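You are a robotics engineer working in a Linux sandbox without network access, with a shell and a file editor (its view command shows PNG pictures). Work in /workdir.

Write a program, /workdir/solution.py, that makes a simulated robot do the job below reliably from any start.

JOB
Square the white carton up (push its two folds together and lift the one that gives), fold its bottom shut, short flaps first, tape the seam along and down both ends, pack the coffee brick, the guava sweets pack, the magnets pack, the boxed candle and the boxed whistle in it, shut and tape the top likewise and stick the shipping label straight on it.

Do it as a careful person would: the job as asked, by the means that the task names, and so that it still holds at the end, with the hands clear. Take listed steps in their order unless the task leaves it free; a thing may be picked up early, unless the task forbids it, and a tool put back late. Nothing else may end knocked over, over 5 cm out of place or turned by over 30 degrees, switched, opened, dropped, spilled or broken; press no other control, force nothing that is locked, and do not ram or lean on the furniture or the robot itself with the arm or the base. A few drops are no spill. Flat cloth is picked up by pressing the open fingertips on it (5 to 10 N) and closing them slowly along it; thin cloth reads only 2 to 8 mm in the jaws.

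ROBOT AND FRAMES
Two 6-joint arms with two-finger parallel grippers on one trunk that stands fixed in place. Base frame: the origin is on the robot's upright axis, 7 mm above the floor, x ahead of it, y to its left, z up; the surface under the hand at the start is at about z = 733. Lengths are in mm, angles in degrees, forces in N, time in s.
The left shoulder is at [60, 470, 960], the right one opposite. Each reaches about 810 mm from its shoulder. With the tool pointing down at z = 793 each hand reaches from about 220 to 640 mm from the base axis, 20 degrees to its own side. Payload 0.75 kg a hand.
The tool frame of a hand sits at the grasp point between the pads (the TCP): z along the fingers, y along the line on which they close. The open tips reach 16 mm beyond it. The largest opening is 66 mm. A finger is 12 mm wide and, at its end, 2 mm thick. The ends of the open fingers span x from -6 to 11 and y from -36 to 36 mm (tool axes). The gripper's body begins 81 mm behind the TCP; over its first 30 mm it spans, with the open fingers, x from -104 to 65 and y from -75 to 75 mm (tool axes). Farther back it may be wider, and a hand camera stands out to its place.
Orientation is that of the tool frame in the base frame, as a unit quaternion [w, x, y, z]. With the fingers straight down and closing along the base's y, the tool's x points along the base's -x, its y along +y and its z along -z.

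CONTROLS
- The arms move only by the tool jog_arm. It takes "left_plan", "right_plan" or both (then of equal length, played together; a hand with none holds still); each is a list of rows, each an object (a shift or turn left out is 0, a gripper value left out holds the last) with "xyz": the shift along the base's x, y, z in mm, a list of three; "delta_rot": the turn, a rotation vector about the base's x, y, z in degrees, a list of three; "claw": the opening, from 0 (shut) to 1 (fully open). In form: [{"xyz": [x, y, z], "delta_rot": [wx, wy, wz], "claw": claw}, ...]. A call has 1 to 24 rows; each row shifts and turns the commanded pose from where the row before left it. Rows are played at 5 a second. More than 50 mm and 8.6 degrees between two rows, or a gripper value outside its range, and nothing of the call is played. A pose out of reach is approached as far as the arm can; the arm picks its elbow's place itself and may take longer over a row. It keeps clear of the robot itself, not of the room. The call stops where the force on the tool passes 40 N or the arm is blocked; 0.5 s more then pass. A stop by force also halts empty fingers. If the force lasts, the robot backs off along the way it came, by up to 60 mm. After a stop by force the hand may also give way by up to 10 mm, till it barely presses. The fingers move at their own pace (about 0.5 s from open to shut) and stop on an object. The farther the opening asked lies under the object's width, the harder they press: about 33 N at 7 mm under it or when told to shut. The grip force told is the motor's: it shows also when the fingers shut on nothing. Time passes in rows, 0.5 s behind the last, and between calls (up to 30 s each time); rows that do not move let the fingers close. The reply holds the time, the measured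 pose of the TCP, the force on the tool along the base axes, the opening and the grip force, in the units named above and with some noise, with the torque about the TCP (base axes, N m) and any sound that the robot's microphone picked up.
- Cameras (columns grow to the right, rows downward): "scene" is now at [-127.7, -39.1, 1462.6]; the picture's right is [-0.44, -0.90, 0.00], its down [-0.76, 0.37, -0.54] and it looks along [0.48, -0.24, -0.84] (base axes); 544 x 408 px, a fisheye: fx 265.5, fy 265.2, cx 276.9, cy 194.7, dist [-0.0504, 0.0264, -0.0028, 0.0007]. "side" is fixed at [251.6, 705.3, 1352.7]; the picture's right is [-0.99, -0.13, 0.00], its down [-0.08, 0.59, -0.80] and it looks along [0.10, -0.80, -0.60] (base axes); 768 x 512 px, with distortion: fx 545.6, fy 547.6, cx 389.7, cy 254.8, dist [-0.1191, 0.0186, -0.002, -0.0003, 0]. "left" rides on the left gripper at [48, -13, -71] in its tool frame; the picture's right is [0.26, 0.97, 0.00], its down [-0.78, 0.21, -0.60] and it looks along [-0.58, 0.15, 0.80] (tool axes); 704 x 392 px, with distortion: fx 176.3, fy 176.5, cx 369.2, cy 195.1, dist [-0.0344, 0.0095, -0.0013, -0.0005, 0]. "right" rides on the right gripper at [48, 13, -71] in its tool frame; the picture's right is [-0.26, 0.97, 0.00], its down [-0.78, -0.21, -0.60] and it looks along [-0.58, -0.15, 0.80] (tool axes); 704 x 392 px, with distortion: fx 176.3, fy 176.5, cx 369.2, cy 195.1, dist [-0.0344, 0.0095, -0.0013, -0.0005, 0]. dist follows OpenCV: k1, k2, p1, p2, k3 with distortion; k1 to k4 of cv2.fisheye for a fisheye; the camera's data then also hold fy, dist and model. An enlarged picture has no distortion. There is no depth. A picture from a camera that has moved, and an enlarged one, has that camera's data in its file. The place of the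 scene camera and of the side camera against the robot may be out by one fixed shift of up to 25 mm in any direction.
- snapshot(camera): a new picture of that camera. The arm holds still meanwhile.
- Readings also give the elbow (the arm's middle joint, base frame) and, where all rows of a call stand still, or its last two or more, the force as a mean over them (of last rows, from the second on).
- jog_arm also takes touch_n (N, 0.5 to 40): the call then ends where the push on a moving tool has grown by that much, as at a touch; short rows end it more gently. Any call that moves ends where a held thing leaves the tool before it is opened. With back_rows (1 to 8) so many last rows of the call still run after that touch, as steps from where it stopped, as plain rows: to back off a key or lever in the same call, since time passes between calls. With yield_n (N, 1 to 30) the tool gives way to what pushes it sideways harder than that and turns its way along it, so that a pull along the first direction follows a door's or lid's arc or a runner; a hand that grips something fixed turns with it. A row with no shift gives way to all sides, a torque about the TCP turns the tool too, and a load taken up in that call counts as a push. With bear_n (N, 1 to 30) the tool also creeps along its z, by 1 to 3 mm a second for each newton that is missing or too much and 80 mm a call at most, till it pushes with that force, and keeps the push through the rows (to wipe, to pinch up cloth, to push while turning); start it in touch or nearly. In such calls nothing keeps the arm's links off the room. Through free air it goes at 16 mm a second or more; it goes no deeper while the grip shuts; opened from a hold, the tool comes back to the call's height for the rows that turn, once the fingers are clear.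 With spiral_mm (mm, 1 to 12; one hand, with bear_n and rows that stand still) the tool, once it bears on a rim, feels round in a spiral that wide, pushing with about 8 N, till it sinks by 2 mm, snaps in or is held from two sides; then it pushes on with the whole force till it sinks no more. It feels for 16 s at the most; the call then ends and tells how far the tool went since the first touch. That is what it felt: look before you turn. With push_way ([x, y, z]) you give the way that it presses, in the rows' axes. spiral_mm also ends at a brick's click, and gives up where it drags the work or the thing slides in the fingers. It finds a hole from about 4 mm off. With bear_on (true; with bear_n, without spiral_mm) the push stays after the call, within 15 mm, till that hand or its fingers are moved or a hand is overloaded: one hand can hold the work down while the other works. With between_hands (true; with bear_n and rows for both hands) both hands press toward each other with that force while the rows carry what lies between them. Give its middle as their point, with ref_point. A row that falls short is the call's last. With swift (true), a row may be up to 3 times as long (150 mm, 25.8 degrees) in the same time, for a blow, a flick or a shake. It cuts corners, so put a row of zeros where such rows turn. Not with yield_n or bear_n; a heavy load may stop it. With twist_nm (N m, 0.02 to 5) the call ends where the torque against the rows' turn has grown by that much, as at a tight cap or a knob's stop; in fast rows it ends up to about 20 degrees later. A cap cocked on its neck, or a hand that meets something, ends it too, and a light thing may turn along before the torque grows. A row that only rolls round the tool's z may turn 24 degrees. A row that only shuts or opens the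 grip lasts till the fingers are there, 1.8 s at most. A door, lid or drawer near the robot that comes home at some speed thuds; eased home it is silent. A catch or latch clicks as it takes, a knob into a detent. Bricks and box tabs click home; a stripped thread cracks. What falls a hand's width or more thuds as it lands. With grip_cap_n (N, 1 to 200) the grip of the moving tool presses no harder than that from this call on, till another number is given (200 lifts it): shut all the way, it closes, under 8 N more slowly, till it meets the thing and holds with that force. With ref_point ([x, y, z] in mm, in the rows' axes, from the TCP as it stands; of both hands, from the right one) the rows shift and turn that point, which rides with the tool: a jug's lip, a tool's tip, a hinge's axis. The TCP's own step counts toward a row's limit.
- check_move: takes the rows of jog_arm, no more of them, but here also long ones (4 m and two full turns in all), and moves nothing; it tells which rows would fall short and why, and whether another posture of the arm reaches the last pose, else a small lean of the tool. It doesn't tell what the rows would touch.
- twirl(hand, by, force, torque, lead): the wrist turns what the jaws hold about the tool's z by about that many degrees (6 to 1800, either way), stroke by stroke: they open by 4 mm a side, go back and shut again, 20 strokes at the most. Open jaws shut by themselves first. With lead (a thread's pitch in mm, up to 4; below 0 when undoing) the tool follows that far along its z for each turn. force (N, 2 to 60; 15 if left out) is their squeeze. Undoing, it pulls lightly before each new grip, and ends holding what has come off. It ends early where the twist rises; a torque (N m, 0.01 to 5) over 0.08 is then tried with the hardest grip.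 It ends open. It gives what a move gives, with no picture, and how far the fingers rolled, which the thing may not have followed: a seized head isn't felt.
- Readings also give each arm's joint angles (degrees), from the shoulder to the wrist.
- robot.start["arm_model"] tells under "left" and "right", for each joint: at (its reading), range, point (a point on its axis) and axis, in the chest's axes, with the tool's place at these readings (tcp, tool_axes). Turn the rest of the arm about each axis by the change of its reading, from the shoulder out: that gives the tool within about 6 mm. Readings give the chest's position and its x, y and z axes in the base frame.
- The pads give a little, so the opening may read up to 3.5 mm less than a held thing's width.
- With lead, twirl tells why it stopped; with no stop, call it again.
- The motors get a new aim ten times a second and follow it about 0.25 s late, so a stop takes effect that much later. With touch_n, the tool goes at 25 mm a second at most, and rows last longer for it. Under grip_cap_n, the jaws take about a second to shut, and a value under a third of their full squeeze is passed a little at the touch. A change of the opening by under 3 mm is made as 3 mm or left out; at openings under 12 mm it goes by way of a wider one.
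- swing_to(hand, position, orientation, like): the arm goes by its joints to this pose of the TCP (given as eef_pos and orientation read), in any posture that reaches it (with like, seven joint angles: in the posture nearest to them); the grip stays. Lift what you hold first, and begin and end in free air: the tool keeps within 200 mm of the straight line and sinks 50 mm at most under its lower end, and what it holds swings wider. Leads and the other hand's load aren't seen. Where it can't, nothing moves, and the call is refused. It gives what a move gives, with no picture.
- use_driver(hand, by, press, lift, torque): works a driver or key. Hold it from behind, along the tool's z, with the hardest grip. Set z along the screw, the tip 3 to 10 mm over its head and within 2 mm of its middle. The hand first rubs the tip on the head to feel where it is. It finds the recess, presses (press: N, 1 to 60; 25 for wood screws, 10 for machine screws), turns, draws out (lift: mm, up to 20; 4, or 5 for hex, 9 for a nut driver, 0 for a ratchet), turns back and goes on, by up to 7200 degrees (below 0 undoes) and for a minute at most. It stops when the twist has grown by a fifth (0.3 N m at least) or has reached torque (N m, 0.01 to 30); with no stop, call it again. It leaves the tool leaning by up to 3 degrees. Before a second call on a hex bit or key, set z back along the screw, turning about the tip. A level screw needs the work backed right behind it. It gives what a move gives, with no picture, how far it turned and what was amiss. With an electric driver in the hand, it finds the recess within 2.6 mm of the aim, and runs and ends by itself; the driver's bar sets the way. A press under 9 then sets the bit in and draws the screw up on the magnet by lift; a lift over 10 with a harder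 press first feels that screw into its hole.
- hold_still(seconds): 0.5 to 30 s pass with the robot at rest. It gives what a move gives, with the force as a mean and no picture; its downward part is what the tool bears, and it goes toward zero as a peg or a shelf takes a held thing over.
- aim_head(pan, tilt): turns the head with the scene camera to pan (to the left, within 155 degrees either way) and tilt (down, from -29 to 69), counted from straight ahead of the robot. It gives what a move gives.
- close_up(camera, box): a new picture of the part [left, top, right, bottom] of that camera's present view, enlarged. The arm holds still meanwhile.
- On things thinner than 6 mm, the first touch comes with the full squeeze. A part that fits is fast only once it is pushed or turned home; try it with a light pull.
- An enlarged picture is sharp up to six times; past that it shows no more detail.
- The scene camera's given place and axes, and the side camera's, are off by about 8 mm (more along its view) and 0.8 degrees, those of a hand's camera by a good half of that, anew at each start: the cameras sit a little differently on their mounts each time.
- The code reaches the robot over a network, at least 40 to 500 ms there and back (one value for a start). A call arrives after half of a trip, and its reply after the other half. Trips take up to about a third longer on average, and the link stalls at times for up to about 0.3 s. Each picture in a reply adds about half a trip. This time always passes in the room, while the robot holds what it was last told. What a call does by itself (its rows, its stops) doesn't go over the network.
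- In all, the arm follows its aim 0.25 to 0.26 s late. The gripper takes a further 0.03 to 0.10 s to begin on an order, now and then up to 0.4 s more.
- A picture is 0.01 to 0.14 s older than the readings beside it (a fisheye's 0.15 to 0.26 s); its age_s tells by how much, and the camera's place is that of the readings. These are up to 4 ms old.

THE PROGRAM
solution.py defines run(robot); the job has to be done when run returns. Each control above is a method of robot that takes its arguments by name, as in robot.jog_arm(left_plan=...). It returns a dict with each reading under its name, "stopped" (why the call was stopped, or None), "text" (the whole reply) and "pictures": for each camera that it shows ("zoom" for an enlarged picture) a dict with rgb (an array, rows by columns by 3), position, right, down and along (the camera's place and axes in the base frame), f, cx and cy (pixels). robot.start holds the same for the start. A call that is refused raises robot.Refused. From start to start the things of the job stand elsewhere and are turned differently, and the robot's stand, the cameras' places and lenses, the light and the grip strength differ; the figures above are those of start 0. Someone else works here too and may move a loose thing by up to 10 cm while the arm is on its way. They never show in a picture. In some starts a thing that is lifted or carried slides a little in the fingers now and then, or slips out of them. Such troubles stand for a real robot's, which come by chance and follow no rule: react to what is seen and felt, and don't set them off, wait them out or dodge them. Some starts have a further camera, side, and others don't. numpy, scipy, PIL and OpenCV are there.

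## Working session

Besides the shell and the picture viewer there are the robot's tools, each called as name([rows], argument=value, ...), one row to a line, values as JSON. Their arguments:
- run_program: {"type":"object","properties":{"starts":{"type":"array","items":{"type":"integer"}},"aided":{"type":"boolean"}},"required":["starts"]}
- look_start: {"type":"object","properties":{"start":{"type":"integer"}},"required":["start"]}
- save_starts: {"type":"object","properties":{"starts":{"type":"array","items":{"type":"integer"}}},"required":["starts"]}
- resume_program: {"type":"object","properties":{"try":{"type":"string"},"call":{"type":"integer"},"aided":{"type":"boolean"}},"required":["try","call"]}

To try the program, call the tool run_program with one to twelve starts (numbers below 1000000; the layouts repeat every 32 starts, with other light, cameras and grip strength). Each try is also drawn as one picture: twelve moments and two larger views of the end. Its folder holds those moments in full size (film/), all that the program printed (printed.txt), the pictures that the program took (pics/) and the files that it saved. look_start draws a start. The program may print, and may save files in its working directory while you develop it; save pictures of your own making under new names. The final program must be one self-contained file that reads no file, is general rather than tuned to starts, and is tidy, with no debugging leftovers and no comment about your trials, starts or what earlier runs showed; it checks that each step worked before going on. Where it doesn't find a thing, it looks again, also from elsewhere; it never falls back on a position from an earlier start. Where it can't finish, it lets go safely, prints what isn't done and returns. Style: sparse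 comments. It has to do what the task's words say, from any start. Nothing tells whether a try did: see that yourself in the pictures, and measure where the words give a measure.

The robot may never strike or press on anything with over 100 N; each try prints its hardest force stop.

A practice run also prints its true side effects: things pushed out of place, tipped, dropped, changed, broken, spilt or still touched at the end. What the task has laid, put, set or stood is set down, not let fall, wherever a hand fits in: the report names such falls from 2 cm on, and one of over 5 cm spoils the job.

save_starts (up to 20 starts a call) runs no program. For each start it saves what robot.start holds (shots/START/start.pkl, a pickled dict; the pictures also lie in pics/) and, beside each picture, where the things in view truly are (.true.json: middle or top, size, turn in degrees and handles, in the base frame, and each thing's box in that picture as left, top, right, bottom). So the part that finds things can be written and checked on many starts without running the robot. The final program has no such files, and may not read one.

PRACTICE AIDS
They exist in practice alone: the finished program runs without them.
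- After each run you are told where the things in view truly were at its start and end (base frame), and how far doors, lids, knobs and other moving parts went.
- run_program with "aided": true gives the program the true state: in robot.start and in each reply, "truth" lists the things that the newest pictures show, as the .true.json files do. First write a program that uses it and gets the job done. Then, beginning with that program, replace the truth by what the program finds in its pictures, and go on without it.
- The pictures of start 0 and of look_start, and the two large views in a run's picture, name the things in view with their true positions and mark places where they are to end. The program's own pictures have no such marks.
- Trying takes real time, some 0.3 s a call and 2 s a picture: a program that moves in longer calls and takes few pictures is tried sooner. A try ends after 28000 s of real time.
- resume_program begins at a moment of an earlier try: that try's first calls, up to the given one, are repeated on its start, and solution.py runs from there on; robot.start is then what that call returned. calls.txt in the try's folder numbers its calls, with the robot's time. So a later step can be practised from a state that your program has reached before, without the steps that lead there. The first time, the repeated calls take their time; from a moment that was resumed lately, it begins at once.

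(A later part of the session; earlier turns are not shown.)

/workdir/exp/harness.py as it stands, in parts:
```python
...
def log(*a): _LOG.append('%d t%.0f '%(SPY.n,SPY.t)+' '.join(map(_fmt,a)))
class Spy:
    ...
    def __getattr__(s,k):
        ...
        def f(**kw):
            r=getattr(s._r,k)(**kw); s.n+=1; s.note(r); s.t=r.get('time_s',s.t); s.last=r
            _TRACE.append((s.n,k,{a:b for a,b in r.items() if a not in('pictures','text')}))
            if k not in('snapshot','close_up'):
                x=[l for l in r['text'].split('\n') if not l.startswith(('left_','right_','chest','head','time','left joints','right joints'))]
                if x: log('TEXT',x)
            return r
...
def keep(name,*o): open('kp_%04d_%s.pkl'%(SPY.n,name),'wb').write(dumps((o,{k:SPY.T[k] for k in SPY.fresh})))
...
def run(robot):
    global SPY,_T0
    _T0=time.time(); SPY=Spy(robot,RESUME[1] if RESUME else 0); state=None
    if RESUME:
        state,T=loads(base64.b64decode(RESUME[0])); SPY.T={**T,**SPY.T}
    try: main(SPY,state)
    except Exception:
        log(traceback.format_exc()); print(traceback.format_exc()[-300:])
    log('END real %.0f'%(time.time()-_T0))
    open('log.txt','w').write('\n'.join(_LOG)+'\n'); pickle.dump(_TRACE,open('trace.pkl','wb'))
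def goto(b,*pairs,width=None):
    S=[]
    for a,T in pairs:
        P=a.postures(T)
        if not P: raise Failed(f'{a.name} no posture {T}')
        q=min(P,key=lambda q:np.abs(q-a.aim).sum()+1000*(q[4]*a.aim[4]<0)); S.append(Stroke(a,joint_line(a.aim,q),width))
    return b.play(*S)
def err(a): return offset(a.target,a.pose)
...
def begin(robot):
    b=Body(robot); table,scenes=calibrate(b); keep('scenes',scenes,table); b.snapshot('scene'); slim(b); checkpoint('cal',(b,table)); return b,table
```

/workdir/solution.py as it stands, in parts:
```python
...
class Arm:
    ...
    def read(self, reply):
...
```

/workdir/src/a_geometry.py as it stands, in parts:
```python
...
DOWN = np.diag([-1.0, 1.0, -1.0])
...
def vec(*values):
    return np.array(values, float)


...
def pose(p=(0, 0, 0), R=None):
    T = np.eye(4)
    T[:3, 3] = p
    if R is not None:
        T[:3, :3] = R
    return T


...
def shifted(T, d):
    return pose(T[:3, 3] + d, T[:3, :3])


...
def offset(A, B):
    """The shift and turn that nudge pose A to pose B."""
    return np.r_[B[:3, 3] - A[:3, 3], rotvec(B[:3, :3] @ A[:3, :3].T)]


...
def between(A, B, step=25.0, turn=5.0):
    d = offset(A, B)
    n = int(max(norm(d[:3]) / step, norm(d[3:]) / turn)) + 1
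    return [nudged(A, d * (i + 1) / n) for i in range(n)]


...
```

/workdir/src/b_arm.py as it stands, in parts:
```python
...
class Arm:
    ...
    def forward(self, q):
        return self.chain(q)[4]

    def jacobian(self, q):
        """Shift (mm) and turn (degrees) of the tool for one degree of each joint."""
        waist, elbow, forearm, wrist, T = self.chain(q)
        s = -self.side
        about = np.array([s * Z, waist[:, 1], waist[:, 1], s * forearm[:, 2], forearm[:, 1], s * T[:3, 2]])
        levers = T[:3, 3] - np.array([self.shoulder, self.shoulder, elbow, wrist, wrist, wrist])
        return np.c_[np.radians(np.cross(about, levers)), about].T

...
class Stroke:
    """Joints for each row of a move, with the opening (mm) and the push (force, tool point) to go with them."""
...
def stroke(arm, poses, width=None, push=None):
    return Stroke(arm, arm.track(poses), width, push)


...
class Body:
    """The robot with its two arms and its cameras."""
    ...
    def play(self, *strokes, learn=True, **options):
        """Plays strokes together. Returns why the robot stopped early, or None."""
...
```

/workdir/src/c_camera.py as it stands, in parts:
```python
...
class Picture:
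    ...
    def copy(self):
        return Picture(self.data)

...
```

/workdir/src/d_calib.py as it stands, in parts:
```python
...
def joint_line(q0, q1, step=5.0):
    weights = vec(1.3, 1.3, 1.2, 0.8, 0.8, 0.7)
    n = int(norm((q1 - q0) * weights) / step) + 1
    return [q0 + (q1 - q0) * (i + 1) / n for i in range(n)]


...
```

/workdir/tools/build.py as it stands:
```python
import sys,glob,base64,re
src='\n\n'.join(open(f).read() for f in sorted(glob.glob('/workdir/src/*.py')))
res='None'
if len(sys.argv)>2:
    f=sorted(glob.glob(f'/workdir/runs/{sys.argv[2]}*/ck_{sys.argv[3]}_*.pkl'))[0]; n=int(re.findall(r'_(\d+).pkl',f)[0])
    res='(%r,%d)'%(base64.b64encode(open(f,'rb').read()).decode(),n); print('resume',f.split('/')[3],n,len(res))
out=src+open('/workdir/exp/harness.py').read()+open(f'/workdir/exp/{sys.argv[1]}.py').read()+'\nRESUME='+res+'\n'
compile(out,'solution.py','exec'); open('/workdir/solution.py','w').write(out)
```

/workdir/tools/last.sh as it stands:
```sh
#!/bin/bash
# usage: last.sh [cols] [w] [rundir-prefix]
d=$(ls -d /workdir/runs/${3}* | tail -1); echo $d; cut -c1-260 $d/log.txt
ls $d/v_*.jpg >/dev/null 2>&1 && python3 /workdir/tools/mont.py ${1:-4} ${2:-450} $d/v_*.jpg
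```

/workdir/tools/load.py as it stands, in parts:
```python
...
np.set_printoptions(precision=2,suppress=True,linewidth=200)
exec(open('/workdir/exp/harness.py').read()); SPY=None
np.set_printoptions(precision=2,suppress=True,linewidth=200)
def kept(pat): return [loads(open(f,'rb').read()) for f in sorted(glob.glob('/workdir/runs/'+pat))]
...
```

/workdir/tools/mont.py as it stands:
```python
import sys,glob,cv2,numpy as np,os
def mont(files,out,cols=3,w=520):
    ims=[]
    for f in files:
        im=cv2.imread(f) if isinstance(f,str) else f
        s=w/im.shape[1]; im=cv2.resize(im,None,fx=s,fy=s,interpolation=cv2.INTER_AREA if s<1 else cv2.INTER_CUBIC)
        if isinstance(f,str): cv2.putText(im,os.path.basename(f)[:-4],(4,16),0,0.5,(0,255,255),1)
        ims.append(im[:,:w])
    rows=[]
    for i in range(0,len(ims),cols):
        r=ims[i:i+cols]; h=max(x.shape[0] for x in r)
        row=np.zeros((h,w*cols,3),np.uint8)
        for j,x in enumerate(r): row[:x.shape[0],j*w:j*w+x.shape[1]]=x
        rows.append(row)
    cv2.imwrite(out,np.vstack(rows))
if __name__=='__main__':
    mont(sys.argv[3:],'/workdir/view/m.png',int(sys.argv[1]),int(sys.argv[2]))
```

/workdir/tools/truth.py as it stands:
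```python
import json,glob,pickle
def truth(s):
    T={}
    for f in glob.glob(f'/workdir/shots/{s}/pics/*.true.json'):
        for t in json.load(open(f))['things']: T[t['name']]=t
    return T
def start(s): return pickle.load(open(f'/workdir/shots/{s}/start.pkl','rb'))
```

resume_program(try="009_start4", call=34, aided=true)

```text
start 4: the program ran to its end; ended at 133 s after 42 calls; force stops 2, the hardest at 54 N; side effects: order carton left is still touched; order carton left bottom is still touched; order gun is still touched; order label is still touched; picture: runs/010_start4/film.png
truly, at the start (base frame, mm): white carton middle [412.0, 122.0, 751.0], turned -87.0 degrees; coffee brick middle [292.0, 342.0, 767.0], turned -87.0 degrees; white carton inside top [368.0, 120.0, 837.0], turned -87.0 degrees; guava sweets pack middle [397.0, 394.0, 764.0], turned 153.0 degrees; magnets pack middle [502.0, 347.0, 761.0], turned 97.0 degrees; boxed candle middle [602.0, 362.0, 768.0], turned 78.0 degrees; boxed whistle middle [617.0, 106.0, 766.0], turned 170.0 degrees; shipping label middle [637.0, -93.0, 824.0], turned -87.0 degrees; white carton left wall middle [411.0, 157.0, 757.0], turned to 2.0 degrees (shut 90.0, open 0.0); white carton left top flap middle [501.0, 161.0, 757.0], turned to 0.0 degrees (shut 90.0, open 0.0); white carton left bottom flap middle [321.0, 153.0, 757.0], turned to 0.0 degrees (shut 90.0, open 0.0); white carton front top flap middle [506.0, 126.0, 751.0], turned to 0.0 degrees (shut 90.0, open 0.0); white carton front bottom flap middle [319.0, 118.0, 751.0], turned to 0.0 degrees (shut 90.0, open 0.0); red tape gun middle [471.0, -307.0, 778.0], turned 13.0 degrees; leaflet middle [807.0, 215.0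, 881.0], turned -87.0 degrees
truly, at the end (base frame, mm): white carton middle [414.0, 120.0, 751.0], turned -87.0 degrees; coffee brick middle [292.0, 342.0, 767.0], turned -87.0 degrees; white carton inside top [369.0, 118.0, 837.0], turned -87.0 degrees; guava sweets pack middle [397.0, 394.0, 764.0], turned 153.0 degrees; magnets pack middle [502.0, 347.0, 761.0], turned 97.0 degrees; boxed candle middle [602.0, 362.0, 768.0], turned 78.0 degrees; boxed whistle middle [617.0, 106.0, 766.0], turned 170.0 degrees; shipping label middle [637.0, -93.0, 824.0], turned -87.0 degrees; white carton left wall middle [412.0, 155.0, 757.0], turned to 2.0 degrees (shut 90.0, open 0.0); white carton left bottom flap middle [323.0, 151.0, 757.0], turned to 0.2 degrees (shut 90.0, open 0.0); red tape gun middle [513.0, -33.0, 848.0], turned 138.0 degrees; white carton front bottom flap middle [320.0, 116.0, 751.0], turned to 0.0 degrees (shut 90.0, open 0.0); white carton left top flap middle [502.0, 159.0, 757.0], turned to 0.0 degrees (shut 90.0, open 0.0); white carton front top flap middle [508.0, 124.0, 751.0], turned to 0.0 degrees (shut 90.0, open 0.0); white carton back top flap middle [515.0, -46.0, 760.0], turned to 0.4 degrees (shut 90.0, open 0.0); white carton right top flap middle [513.0, -81.0, 753.0], turned to -0.1 degrees (shut 90.0, open 0.0)
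truly, parts that move: white carton left wall turns from 90 (shut) to 0 (open) degrees: 2 at the start, 2 to 2 on the way, 2 at the end; white carton left top flap turns from 90 (shut) to 0 (open) degrees: 0 at the start, 0 to 0 on the way, 0 at the end; white carton left bottom flap turns from 90 (shut) to 0 (open) degrees: 0 at the start, 0 to 0.2 on the way, 0.2 at the end; white carton front top flap turns from 90 (shut) to 0 (open) degrees: 0 at the start, 0 to 0 on the way, 0 at the end; white carton front bottom flap turns from 90 (shut) to 0 (open) degrees: 0 at the start, 0 to 0 on the way, 0 at the end; white carton right bottom flap turns from 90 (shut) to 0 (open) degrees: -0 at the start, -0 to -0 on the way, -0 at the end; white carton right wall turns from 90 (shut) to 0 (open) degrees: 2 at the start, 2 to 2 on the way, 2 at the end; white carton right top flap turns from 90 (shut) to 0 (open) degrees: -0 at the start, -0.1 to -0 on the way, -0.1 at the end
^^^^^^^^^^^^^^^^^^^^^^^^^^^^^^^^^^^^^^^^^^^^^^^^^^^^^^^^
  File "solution.py", line 261, in stroke
    return Stroke(arm, arm.track(poses), width, push)
  File "solution.py", line 249, in __init__
    raise Failed(f"the {arm.name} arm does not reach")
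<run_path>.Failed: the right arm does not reach
```

```bash
cd /workdir && tools/last.sh 4 470
```

```text
/workdir/runs/010_start4
43 t84 gripped gun [-45.7  18.5  -9.1] [47.6  0.9 -8.5] tilt 0 w 21.70 None err [-1.4 -0.8 -0.8 -0.2  0.3 -0.1] F [-6.4 -1.5  0.3] []
45 t87 lifted gun [-46.2  18.9  19.3] [ 33.2   1.8 -29.3] tilt 31 w 21.70 None err [ 3.6  1.4 -0.6  0.2  0.4  0.2] F [-0.7  0.9 -8.7] []
47 t90 held gun [-46.2  18.9  19.3] [ 33.2   1.8 -29.3] tilt 32 w 21.70 None err [ 3.6  1.4 -0.6  0.2  0.4  0.2] F [-0.7  0.9 -8.7] []
52 t102 TEXT ['stops so far: 1, the hardest at 40 N', 'stopped in row 2 (left hand): the force on the tool passed its limit at 40 N (the readings are from after the stop); the commanded pose is now the measured one']
53 t102 above gun [-44.4  14.7  26.1] [ 30.6  -1.9 -29.2] tilt 125 w 21.70 None err [-1.6  0.1 -2.2 -0.3  0.4  0.1] F [-1.6 -0.4 -2.7] []
55 t104 TEXT ['stops so far: 1, the hardest at 40 N']
55 t104 CHECKPOINT above real 32
56 t106 TEXT ['stops so far: 1, the hardest at 40 N']
56 t106 10 gun [-44.1  15.8  26.2] [ 30.6  -0.9 -29.6] tilt 125 w 21.70 32.80 err [-1.6  0.2 -0.6 -0.6  0.5  0.2] F [-0.7  0.6 -0.8] []
57 t107 TEXT ['stops so far: 1, the hardest at 40 N']
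57 t107 4 gun [-45.1  14.9  26.3] [ 30.5  -1.5 -29.6] tilt 125 w 21.70 33.40 err [-1.   0.2 -0.4 -0.7  0.4  0.1] F [-1.9  0.1 -1.6] []
58 t108 TEXT ['stops so far: 1, the hardest at 40 N']
58 t108 0 gun [-44.6  14.9  26.1] [ 31.   -1.4 -29.8] tilt 125 w 21.70 32.80 err [-0.9  0.4 -0.9 -0.7  0.3  0. ] F [-1.1 -0.5 -1.2] []
59 t110 TEXT ['stops so far: 1, the hardest at 40 N']
59 t110 -4 gun [-44.9  15.2  26.1] [ 30.7  -1.3 -29.8] tilt 125 w 21.70 33.30 err [-1.2  0.4 -0.6 -0.7  0.4  0.1] F [-0.8  0.2 -1.8] []
60 t111 TEXT ['stops so far: 1, the hardest at 40 N']
60 t111 -8 gun [-44.3  15.2  26.1] [ 31.3  -1.2 -29.7] tilt 125 w 21.70 33.60 err [-1.2  0.3 -0.3 -0.7  0.3  0.1] F [-0.8 -0.7 -2.2] []
62 t113 TEXT ['stops so far: 1, the hardest at 40 N']
62 t113 490 gun [-44.3  15.5  25.8] [ 31.3  -1.1 -29.1] tilt 125 w 21.70 32.70 err [ 1.7 -1.3 -6.2 -0.6  0.7 -0.2] F [ 8.9  4.8 -8.3] []
62 t113 W2?/178.0 B[0 -0? 0 0?] T[0 -0 0 0] at [414.0, 120.0, 751.0] y-87.0 t0
63 t114 TEXT ['stops so far: 1, the hardest at 40 N']
63 t114 480 gun [-44.2  15.4  26.1] [ 31.3  -1.  -29.9] tilt 125 w 21.70 32.60 err [ 1.7 -1.5 -5.3 -0.7  0.6 -0.2] F [ 8.3  3.2 -9.3] []
63 t114 W2?/178.0 B[0 -0? 0 0?] T[0 -0? 0 0] at [414.0, 120.0, 751.0] y-87.0 t0
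64 t116 TEXT ['stops so far: 1, the hardest at 40 N']
64 t116 460 gun [-44.4  15.4  25.8] [ 31.4  -1.7 -30.2] tilt 125 w 21.70 32.90 err [ 1.5 -1.2 -3.2 -0.6  0.4 -0.3] F [ 8.   3.4 -8.7] []
64 t116 W2?/178.0 B[0 -0? 0 0?] T[0 -0? 0 0] at [414.0, 120.0, 751.0] y-87.0 t0
66 t118 TEXT ['stops so far: 1, the hardest at 40 N']
66 t118 430 gun [-44.7  14.9  25.5] [ 30.9  -0.9 -29.5] tilt 125 w 21.70 33.50 err [ 2.8 -1.8 -0.9 -0.6  0.4 -0.5] F [ 7.2  3.5 -9.3] []
66 t118 W2/178.0 B[0 -0? 0 0?] T[0 -0? 0 0?] at [414.0, 120.0, 751.0] y-87.0 t0
67 t120 TEXT ['stops so far: 1, the hardest at 40 N']
67 t120 400 gun [-45.   15.2  25.4] [ 30.9  -1.2 -29.8] tilt 125 w 21.70 32.90 err [ 4.3 -1.6  0.3 -0.5  0.3 -0.9] F [ 5.8  2.8 -9. ] []
67 t120 W2/178.0 B[0 -0? 0 0?] T[0 -0? 0 0?] at [414.0, 120.0, 751.0] y-87.0 t0
68 t123 TEXT ['stops so far: 1, the hardest at 40 N']
68 t123 370 gun [-45.6  15.1  24.5] [ 30.5  -1.9 -30.6] tilt 125 w 21.70 33.50 err [ 5.1 -1.8  1.8 -0.5  0.2 -0.9] F [ 5.4  3.1 -8.7] []
68 t123 W2?/178.0 B[0 -0? 0 0] T[0 -0? 0 0?] at [414.0, 120.0, 751.0] y-87.0 t0
70 t124 TEXT ['stops so far: 1, the hardest at 40 N']
70 t124 CHECKPOINT rolled real 58
71 t126 TEXT ['stops so far: 1, the hardest at 40 N']
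71 t126 lean10 gun [-45.5  14.9  25.2] [ 30.2  -1.7 -29.7] tilt 125 w 21.70 33.30 err [ 4.1 -1.6  2.5 -0.6 -0.5 -0.1] F [-6.5 -2.8 -1.2] []
72 t129 TEXT ['stops so far: 1, the hardest at 40 N']
72 t129 lean30 gun [-46.   15.6  25.2] [ 30.2  -1.  -29.5] tilt 121 w 21.70 33.00 err [ 3.1 -2.8  1.2 -0.3 -1.   0.7] F [-8.3 -3.3 -0.5] []
73 t131 TEXT ['stops so far: 1, the hardest at 40 N']
73 t131 lean45 gun [-46.3  15.   24.5] [ 30.3  -0.6 -29. ] tilt 116 w 21.70 33.20 err [ 6.3 -4.6 18.8  1.9 -0.8  0.8] F [-8.1 -5.5  9.1] []
75 t132 TEXT ['stops so far: 2, the hardest at 54 N', 'stopped in row 4 (right hand): the force on the tool passed its limit at 54 N (the readings are from after the stop); the commanded pose is now the measured one']
75 t132 lean55 gun [-47.7  15.2  24.6] [ 29.8  -1.3 -29. ] tilt 115 w 21.70 32.90 err [0. 0. 0. 0. 0. 0.] F [-3.9 -5.1  5.9] []
76 t132 Traceback (most recent call last):
  File "solution.py", line 632, in run
    try: main(SPY,state)
         ~~~~^^^^^^^^^^^
  File "solution.py", line 680, in main
    b.line(R,*[at([370,-60,top-6],l) for l in (lean-5,lean)],step=12,learn=False); gun(R,'lean%d'%lean)
    ~~~~~~^^^^^^^^^^^^^^^^^^^^^^^^^^^^^^^^^^^^^^^^^^^^^^^^^^^^^^^^^^^^^^^^^^^^^^^
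  File "solution.py", line 326, in line
    return self.play(stroke(arm, through([arm.target, *poses], step, turn), width, push), **options)
                     ~~~~~~^^^^^^^^^^^^^^^^^^^^^^^^^^^^^^^^^^^^^^^^^^^^^^^^^^^^^^^^^^^^^
  File "solution.py", line 261, in stroke
    return Stroke(arm, arm.track(poses), width, push)
  File "solution.py", line 249, in __init__
    raise Failed(f"the {arm.name} arm does not reach")
<run_path>.Failed: the right arm does not reach

76 t132 END real 70
```

View /workdir/view/m.png

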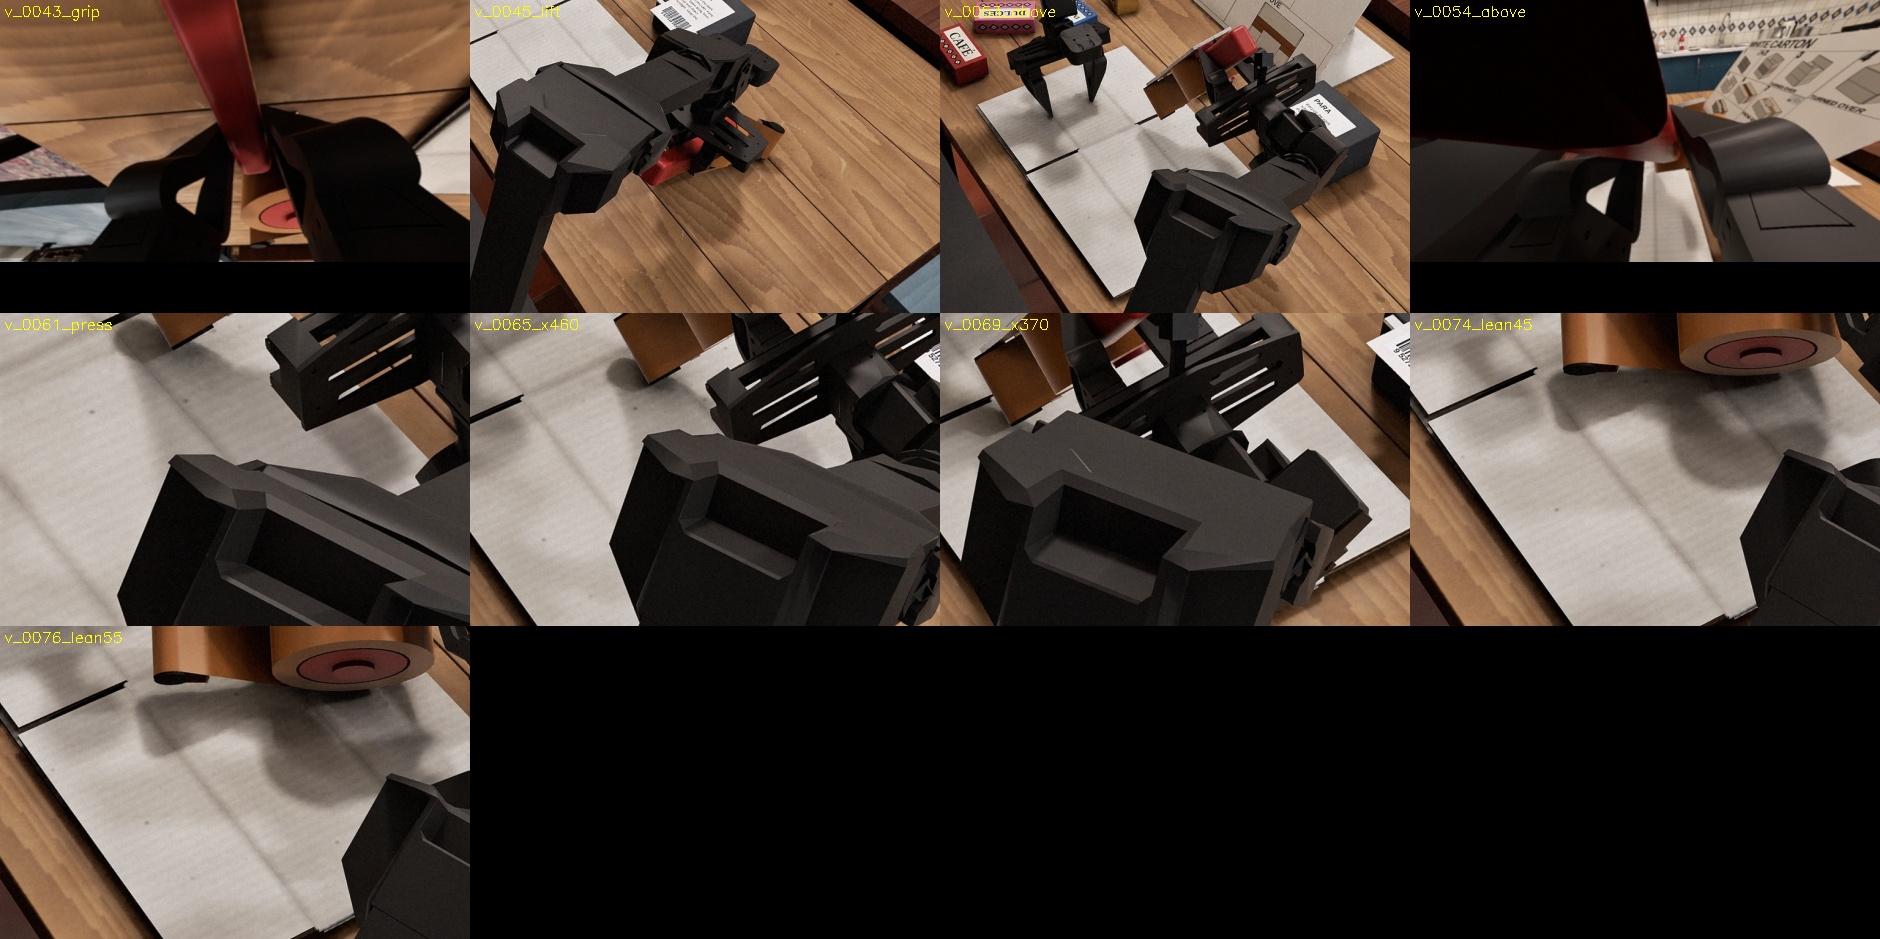

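```bash
cd /workdir && python3 - <<'E'
s=open('exp/harness.py').read()
s=s.replace("'right joints'))]","'right joints','stops so far'))]")
s=s.replace("_TRACE.append((s.n,k,{a:b for a,b in r.items() if a not in('pictures','text')}))","_TRACE.append((s.n,k,{a:b for a,b in r.items() if a not in('pictures','text')},kw))")
s=s.replace("log(traceback.format_exc()); print(traceback.format_exc()[-300:])","log('|'.join(l.strip()[:110] for l in traceback.format_exc().split('\\n')[3:] if l.strip()[:1] not in '~^').replace('File \"solution.py\",','\\n')); print(traceback.format_exc().strip().split('\\n')[-1])")
open('exp/harness.py','w').write(s)
E
head -c 1500 runs/010_start4/calls.txt; python3 - <<'E'
import pickle
t=pickle.load(open('/workdir/runs/010_start4/trace.pkl','rb'))
print([x for x in t if x[1]=='jog_arm'][3][2].keys())
E
```

```text
1 1.7 s jog_arm
2 4.8 s jog_arm
3 6.2 s aim_head
4 7.5 s hold_still
5 7.7 s snapshot
6 8.0 s close_up
7 8.3 s close_up
8 8.6 s close_up
9 14.5 s jog_arm
10 16.2 s jog_arm
11 16.4 s snapshot
12 17.3 s snapshot
13 23.5 s jog_arm
14 26.8 s jog_arm
15 27.0 s snapshot
16 27.8 s snapshot
17 34.0 s jog_arm
18 35.9 s jog_arm
19 36.0 s snapshot
20 37.0 s snapshot
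21 43.4 s jog_arm
22 43.6 s snapshot
23 44.4 s snapshot
24 50.0 s jog_arm
25 50.2 s snapshot
26 51.0 s snapshot
27 57.4 s jog_arm
28 59.1 s jog_arm
29 59.3 s snapshot
30 60.3 s snapshot
31 66.6 s jog_arm
32 68.5 s jog_arm
33 70.1 s snapshot
34 71.4 s hold_still
35 71.6 s snapshot
36 75.7 s jog_arm
37 78.0 s jog_arm
38 79.1 s jog_arm
39 80.2 s jog_arm
40 81.3 s jog_arm
41 82.4 s jog_arm
42 83.9 s jog_arm
43 84.1 s snapshot
44 87.1 s jog_arm
45 87.3 s close_up
46 90.1 s hold_still
47 90.3 s snapshot
48 92.1 s jog_arm
49 97.5 s jog_arm
50 100.0 s jog_arm
51 101.1 s jog_arm
52 102.5 s jog_arm
53 102.7 s close_up
54 103.0 s snapshot
55 104.3 s hold_still
56 105.8 s jog_arm
57 107.1 s jog_arm
58 108.2 s jog_arm
59 109.5 s jog_arm
60 110.9 s jog_arm
61 111.1 s close_up
62 112.7 s jog_arm
63 114.0 s jog_arm
64 115.9 s jog_arm
65 116.1 s close_up
66 118.3 s jog_arm
67 120.4 s jog_arm
68 122.6 s jog_arm
69 122.8 s close_up
70 124.1 s hold_still
71 126.4 s jog_arm
72 128.8 s jog_arm
73 130.7 s jog_arm
74 130.8 s close_up
75 132.4 s jog_arm
76 132.6 s close_up
dict_keys(['stopped', 'time_s', 'left_eef_pos', 'left_orientation', 'left_force', 'left_wrist_torque', 'left_gripper_width', 'left_gripper_force', 'left_joint angles', 'left_elbow', 'right_eef_pos', 'right_orientation', 'right_force', 'right_wrist_torque', 'right_gripper_width', 'right_gripper_force', 'right_joint angles', 'right_elbow', "right joints allow a turn about the tool's z of", 'chest position', 'chest axes', 'head pan, tilt', 'truth'])
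```

```bash
cd /workdir && cat > exp/e7.py <<'E'
def main(robot,st):
    b,table=st or begin(robot)
    L,R=b.arms; D=[]
    rng=np.random.default_rng(0)
    def rec(tag):
        r=SPY.last
        for a in b.arms: D.append((tag,a.name,a.command,a.read_q,a.lean.copy(),r.get(a.name+'_mean force',r[a.name+'_force']),r[a.name+'_wrist_torque']))
    for q0 in [(0,-20,104,0,90,0),(25,20,80,20,60,40),(10,35,50,-40,40,90),(20,-10,130,60,30,-60),(10,10,60,90,70,0)]:
        q0=vec(*q0); b.play(*[Stroke(a,joint_line(a.aim,q0)) for a in b.arms]); rec('big')
        for k in range(7):
            b.play(*[Stroke(a,joint_line(a.aim,q0+rng.choice([-2,2],6)+rng.normal(0,1,6),2)) for a in b.arms]); rec('free')
    goto(b,(L,pose([400,150,table+100],DOWN)),(R,pose([400,-100,table+100],DOWN)))
    b.play(*[stroke(a,between(a.target,shifted(a.target,-62*Z),10)) for a in b.arms])
    for k in range(7):
        b.play(*[stroke(a,between(a.target,shifted(a.target,-3*Z),2)) for a in b.arms],learn=False); rec('down'); log(err(L),L.force,err(R),R.force)
    for k in range(6):
        b.play(*[stroke(a,between(a.target,shifted(a.target,3*Z),2)) for a in b.arms],learn=False); rec('up'); log(err(L),L.force,err(R),R.force)
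    keep('D',D)
E
python3 tools/build.py e7
```

```text
(no output)
```

run_program(starts=[1,12], aided=true)

```text
start 1: the program ran to its end; ended at 172 s after 90 calls; force stops 0; side effects: none; picture: runs/011_start1/film.png
truly, at the start (base frame, mm): white carton middle [433.0, -7.0, 745.0], turned -100.0 degrees; coffee brick middle [365.0, 309.0, 761.0], turned -56.0 degrees; white carton inside top [389.0, 1.0, 831.0], turned -100.0 degrees; guava sweets pack middle [524.0, 325.0, 758.0], turned 149.0 degrees; magnets pack middle [521.0, 165.0, 755.0], turned 177.0 degrees; boxed candle middle [633.0, 269.0, 762.0], turned 73.0 degrees; boxed whistle middle [641.0, 83.0, 760.0], turned -138.0 degrees; shipping label middle [708.0, -240.0, 818.0], turned -105.0 degrees; white carton back bottom flap middle [311.0, -158.0, 754.0], turned to 0.0 degrees (shut 90.0, open 0.0); white carton left bottom flap middle [350.0, 43.0, 752.0], turned to 0.0 degrees (shut 90.0, open 0.0); white carton right bottom flap middle [309.0, -193.0, 748.0], turned to -0.0 degrees (shut 90.0, open 0.0); white carton left wall middle [438.0, 28.0, 752.0], turned to 2.0 degrees (shut 90.0, open 0.0); white carton front bottom flap middle [340.0, 9.0, 745.0], turned to 0.0 degrees (shut 90.0, open 0.0); white carton back wall middle [404.0, -174.0, 754.0], turned to 178.0 degrees (shut 90.0, open 0.0); white carton right wall middle [398.0, -209.0, 748.0], turned to 2.0 degrees (shut 90.0, open 0.0); white carton left top flap middle [527.0, 13.0, 752.0], turned to 0.0 degrees (shut 90.0, open 0.0)
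truly, at the end (base frame, mm): white carton middle [434.0, -6.0, 745.0], turned -100.0 degrees; coffee brick middle [365.0, 309.0, 761.0], turned -56.0 degrees; white carton inside top [390.0, 2.0, 831.0], turned -100.0 degrees; guava sweets pack middle [524.0, 325.0, 758.0], turned 149.0 degrees; magnets pack middle [521.0, 165.0, 755.0], turned 177.0 degrees; boxed candle middle [633.0, 269.0, 762.0], turned 73.0 degrees; boxed whistle middle [641.0, 83.0, 760.0], turned -138.0 degrees; shipping label middle [708.0, -240.0, 818.0], turned -105.0 degrees; white carton back wall middle [405.0, -173.0, 754.0], turned to 178.0 degrees (shut 90.0, open 0.0); white carton back bottom flap middle [312.0, -157.0, 754.0], turned to 0.0 degrees (shut 90.0, open 0.0); white carton right wall middle [399.0, -208.0, 748.0], turned to 2.0 degrees (shut 90.0, open 0.0); white carton left bottom flap middle [351.0, 44.0, 751.0], turned to 0.3 degrees (shut 90.0, open 0.0); white carton front bottom flap middle [341.0, 10.0, 745.0], turned to 0.0 degrees (shut 90.0, open 0.0); white carton right bottom flap middle [310.0, -192.0, 748.0], turned to -0.0 degrees (shut 90.0, open 0.0); white carton left wall middle [440.0, 29.0, 752.0], turned to 2.0 degrees (shut 90.0, open 0.0); white carton back top flap middle [497.0, -189.0, 754.0], turned to 0.0 degrees (shut 90.0, open 0.0)
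truly, parts that move: white carton back bottom flap turns from 90 (shut) to 0 (open) degrees: 0 at the start, 0 to 0 on the way, 0 at the end; white carton left bottom flap turns from 90 (shut) to 0 (open) degrees: 0 at the start, 0 to 0.3 on the way, 0.3 at the end; white carton right bottom flap turns from 90 (shut) to 0 (open) degrees: -0 at the start, -0 to -0 on the way, -0 at the end; white carton left wall turns from 90 (shut) to 0 (open) degrees: 2 at the start, 2 to 2 on the way, 2 at the end; white carton front bottom flap turns from 90 (shut) to 0 (open) degrees: 0 at the start, 0 to 0 on the way, 0 at the end; white carton back wall turns from 90 (shut) to 0 (open) degrees: 178 at the start, 178 to 178 on the way, 178 at the end; white carton right wall turns from 90 (shut) to 0 (open) degrees: 2 at the start, 2 to 2 on the way, 2 at the end; white carton left top flap turns from 90 (shut) to 0 (open) degrees: 0 at the start, 0 to 0 on the way, 0 at the end

start 12: the program ran to its end; ended at 176 s after 91 calls; force stops 0; side effects: none; picture: runs/011_start12/film.png
truly, at the start (base frame, mm): white carton middle [340.0, -211.0, 744.0], turned -110.0 degrees; coffee brick middle [266.0, 66.0, 760.0], turned -103.0 degrees; white carton inside top [298.0, -196.0, 830.0], turned -110.0 degrees; guava sweets pack middle [370.0, 64.0, 757.0], turned 152.0 degrees; magnets pack middle [504.0, 181.0, 754.0], turned -166.0 degrees; boxed candle middle [518.0, 39.0, 761.0], turned 136.0 degrees; boxed whistle middle [536.0, -272.0, 759.0], turned -9.0 degrees; shipping label middle [441.0, -425.0, 817.0], turned -114.0 degrees; label feeder middle [465.0, -435.0, 779.0], turned -114.0 degrees; white carton back top flap middle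 [371.0, -403.0, 754.0], turned to 0.0 degrees (shut 90.0, open 0.0); white carton front top flap middle [429.0, -243.0, 744.0], turned to 0.0 degrees (shut 90.0, open 0.0); white carton back wall middle [282.0, -371.0, 754.0], turned to 178.0 degrees (shut 90.0, open 0.0); white carton left top flap middle [437.0, -209.0, 751.0], turned to 0.0 degrees (shut 90.0, open 0.0); white carton left wall middle [352.0, -178.0, 751.0], turned to 2.0 degrees (shut 90.0, open 0.0); white carton left bottom flap middle [268.0, -147.0, 751.0], turned to 0.0 degrees (shut 90.0, open 0.0); white carton back bottom flap middle [194.0, -339.0, 754.0], turned to 0.0 degrees (shut 90.0, open 0.0)
truly, at the end (base frame, mm): white carton middle [341.0, -210.0, 744.0], turned -110.0 degrees; coffee brick middle [266.0, 66.0, 760.0], turned -103.0 degrees; white carton inside top [299.0, -195.0, 830.0], turned -110.0 degrees; guava sweets pack middle [370.0, 64.0, 757.0], turned 152.0 degrees; magnets pack middle [504.0, 181.0, 754.0], turned -166.0 degrees; boxed candle middle [518.0, 39.0, 761.0], turned 136.0 degrees; boxed whistle middle [536.0, -272.0, 759.0], turned -9.0 degrees; shipping label middle [441.0, -425.0, 817.0], turned -114.0 degrees; white carton left wall middle [353.0, -177.0, 751.0], turned to 2.0 degrees (shut 90.0, open 0.0); white carton left top flap middle [438.0, -208.0, 751.0], turned to 0.0 degrees (shut 90.0, open 0.0); white carton left bottom flap middle [268.0, -146.0, 751.0], turned to 0.0 degrees (shut 90.0, open 0.0); white carton front top flap middle [429.0, -242.0, 744.0], turned to 0.0 degrees (shut 90.0, open 0.0); white carton front bottom flap middle [253.0, -178.0, 744.0], turned to 0.0 degrees (shut 90.0, open 0.0); white carton back wall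 middle [283.0, -370.0, 754.0], turned to 178.0 degrees (shut 90.0, open 0.0); white carton back top flap middle [371.0, -402.0, 754.0], turned to 0.0 degrees (shut 90.0, open 0.0); white carton back bottom flap middle [195.0, -338.0, 754.0], turned to 0.0 degrees (shut 90.0, open 0.0)
truly, parts that move: white carton back top flap turns from 90 (shut) to 0 (open) degrees: 0 at the start, 0 to 0 on the way, 0 at the end; white carton front top flap turns from 90 (shut) to 0 (open) degrees: 0 at the start, 0 to 0 on the way, 0 at the end; white carton back wall turns from 90 (shut) to 0 (open) degrees: 178 at the start, 178 to 178 on the way, 178 at the end; white carton left top flap turns from 90 (shut) to 0 (open) degrees: 0 at the start, 0 to 0 on the way, 0 at the end; white carton left wall turns from 90 (shut) to 0 (open) degrees: 2 at the start, 2 to 2 on the way, 2 at the end; white carton left bottom flap turns from 90 (shut) to 0 (open) degrees: 0 at the start, 0 to 0 on the way, 0 at the end; white carton back bottom flap turns from 90 (shut) to 0 (open) degrees: 0 at the start, 0 to 0 on the way, 0 at the end; white carton front bottom flap turns from 90 (shut) to 0 (open) degrees: 0 at the start, 0 to 0 on the way, 0 at the end
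```

```bash
cd /workdir && tools/last.sh 4 470 011_start1/; cat > tools/an7.py <<'E'
exec(open('tools/load.py').read())
for run in ('011_start1','011_start12'):
  D=kept(run+'/kp_*_D.pkl')[0][0][0]
  class R: start=start(1)
  b=Body(R)
  for a in b.arms:
    rows=[]
    for tag,n,cmd,q,lean,F,M in D:
        if n!=a.name: continue
        qc=q.copy()
        for _ in range(5): qc=qc+np.linalg.solve(a.jacobian(qc),offset(a.forward(qc),cmd))
        J=a.jacobian(q); tau=np.degrees(J[:3]).T@F/1000+J[3:].T@M
        rows.append(np.r_[qc-q,tau,lean,q,tag=='free'])
    rows=np.array(rows); print(run,a.name)
    for j in range(6):
        p=np.polyfit(rows[:,j],rows[:,6+j],1); f=rows[rows[:,-1]>0]; f=f[np.abs(f[:,12+j])==1]
        print(j,p,'res %.3f'%np.std(np.polyval(p,rows[:,j])-rows[:,6+j]),'dead',np.polyfit(f[:,12+j],f[:,j],1),'%.2f'%np.std(f[:,j]*f[:,12+j]),'fric',np.polyfit(f[:,12+j],f[:,6+j],1),'%.2f'%np.std(f[:,6+j]*f[:,12+j]))
    if a.name=='right' and run=='011_start1':
        for r in rows[::2]: print(r[[19,20]].round(),r[[13,1,7]],r[[14,2,8]],r[[16,4,10]])
E
python3 tools/an7.py
```

```text
/workdir/runs/011_start1/trace.pkl
011_start1 left
0 [-0.46  0.12] res 0.597 dead [0.23 0.32] 0.51 fric [-0.22  0.06] 0.57
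1 [-0.86 -0.2 ] res 0.910 dead [ 0.96 -0.6 ] 0.82 fric [-0.71  0.28] 0.67
2 [-0.28  0.06] res 1.117 dead [0.33 0.03] 0.53 fric [-0.99  0.11] 0.70
3 [-0.07 -0.09] res 0.197 dead [ 0.16 -0.08] 0.52 fric [-0.01 -0.07] 0.23
4 [0.1  0.15] res 0.897 dead [ 0.12 -0.23] 0.88 fric [-0.16 -0.  ] 0.90
5 [-0.03 -0.  ] res 0.038 dead [ 0.04 -0.08] 0.57 fric [-0.02  0.  ] 0.03
011_start1 right
0 [-0.13  0.01] res 0.594 dead [0.24 0.51] 0.69 fric [-0.05 -0.06] 0.59
1 [-1.05 -0.42] res 1.243 dead [ 1.14 -0.55] 0.78 fric [-0.74  0.19] 0.51
2 [-0.26 -0.08] res 1.056 dead [0.48 0.1 ] 0.79 fric [-0.93 -0.08] 0.52
3 [-0.   -0.03] res 0.206 dead [ 0.14 -0.41] 0.60 fric [-0.04 -0.03] 0.21
4 [0.05 0.25] res 1.055 dead [ 0.22 -0.43] 1.14 fric [-0.14 -0.18] 0.80
5 [-0.  0.] res 0.043 dead [0.12 0.17] 0.69 fric [-0. -0.] 0.03
[-19. 104.] [1.   0.41 0.56] [-1.    0.57  1.72] [-1.   -1.44  0.9 ]
[-18. 102.] [ 1.    0.   -0.54] [ 1.    1.37 -0.91] [ 1.   -0.96 -0.37]
[-17. 106.] [ 1.    0.62 -0.69] [ 1.    1.22 -0.87] [-0.44 -1.1  -0.06]
[-16. 102.] [ 1.    0.47 -0.75] [ 1.    1.07 -1.02] [ 1.   -1.03 -0.11]
[19. 82.] [1.   1.48 0.47] [-1.   -1.76  2.21] [-1.    0.17  1.52]
[22. 80.] [ 1.    1.28 -1.08] [ 1.   -0.6  -0.98] [-1.   -0.22 -0.17]
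[21. 80.] [-1.   -1.38  1.57] [-1.   -1.16  0.57] [ 1.    0.31 -0.31]
[21. 84.] [ 1.    1.36 -1.38] [ 1.   -1.08 -1.06] [-1.    0.47 -0.14]
[36. 49.] [ 1.    0.38 -0.24] [-1.   -0.91  1.59] [-1.    0.15  1.7 ]
[35. 50.] [ 1.    0.83 -1.14] [-1.   -1.49  0.51] [0.72 0.65 1.07]
[35. 47.] [-1.   -2.19  1.63] [-1.   -1.05  0.04] [-1.    0.67 -0.45]
[34. 48.] [1.   0.36 0.04] [-1.   -0.9   0.75] [1.   0.82 0.73]
[-11. 129.] [-1.   -0.79  0.07] [ 1.    0.5  -1.88] [-1.   -1.91 -0.79]
[-13. 130.] [-1.   -1.06  0.37] [ 1.    0.68 -1.42] [-1.   -2.41 -0.66]
[ -7. 126.] [ 1.    0.6  -0.13] [-1.   -0.22  1.67] [ 1.   -1.92  0.62]
[-12. 133.] [ 1.    0.94 -0.91] [ 1.    0.5  -0.84] [ 1.   -1.68 -0.24]
[11. 59.] [ 1.   -0.33 -0.82] [-1.    0.51  0.72] [1.   0.87 1.55]
[ 9. 59.] [-1.   -2.7   1.63] [-1.    0.59  0.97] [-1.    0.12  0.07]
[12. 62.] [-0.43 -1.62  1.04] [ 1.    1.25 -0.3 ] [-1.    0.02 -1.06]
[ 7. 56.] [-1.   -2.42  1.18] [-1.    0.7   0.41] [ 1.    0.59 -0.64]
[44. 79.] [ 1.    1.35 -0.05] [ 1.   -2.    1.94] [-1.    0.84  1.42]
[44. 79.] [ 1.    1.94 -2.47] [ 1.   -1.88  0.01] [-1.    0.44  1.01]
[44. 79.] [ 1.    2.56 -5.45] [ 1.   -1.86 -0.09] [-1.    0.15  2.13]
[44. 79.] [ 1.    3.22 -7.57] [ 0.99 -1.84 -0.29] [-1.   -0.4   3.14]
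[44. 79.] [-1.    0.47 -0.88] [ 0.95 -1.86 -0.01] [1.   0.71 0.2 ]
[44. 79.] [-1.   -0.19  0.34] [ 0.68 -2.   -0.28] [ 1.    1.12 -0.43]
[44. 79.] [-1.   -0.85  1.49] [ 0.16 -2.23  0.32] [ 1.    1.02 -0.44]
011_start12 left
0 [-0.43  0.24] res 0.659 dead [0.25 0.5 ] 0.66 fric [-0.17 -0.03] 0.72
1 [-0.34  0.31] res 0.880 dead [ 0.96 -0.67] 1.00 fric [-0.68  0.32] 0.80
2 [-0.5   0.49] res 1.253 dead [0.49 0.68] 1.18 fric [-1.45  0.16] 0.61
3 [-0.05 -0.07] res 0.224 dead [ 0.06 -0.48] 0.89 fric [-0.05 -0.08] 0.25
4 [0.13 0.32] res 1.042 dead [ 0.15 -0.79] 1.58 fric [-0.24  0.05] 1.13
5 [-0. -0.] res 0.034 dead [0.12 0.18] 0.92 fric [-0.02  0.  ] 0.03
011_start12 right
0 [-0.16 -0.06] res 0.511 dead [0.22 0.09] 0.27 fric [-0.04 -0.06] 0.56
1 [-0.77 -0.41] res 0.841 dead [ 1.1  -0.84] 1.02 fric [-0.69  0.26] 0.56
2 [-0.24 -0.14] res 1.081 dead [0.33 0.19] 0.43 fric [-0.98  0.03] 0.55
3 [-0.01 -0.01] res 0.185 dead [0.07 0.15] 0.58 fric [-0.02  0.01] 0.21
4 [0.01 0.  ] res 0.755 dead [ 0.17 -0.05] 0.59 fric [-0.05 -0.14] 0.73
5 [-0.01  0.01] res 0.032 dead [ 0.09 -0.24] 0.59 fric [-0.    0.01] 0.03cut: /workdir/runs/011_start1/trace.pkl/log.txt: Not a directory
```

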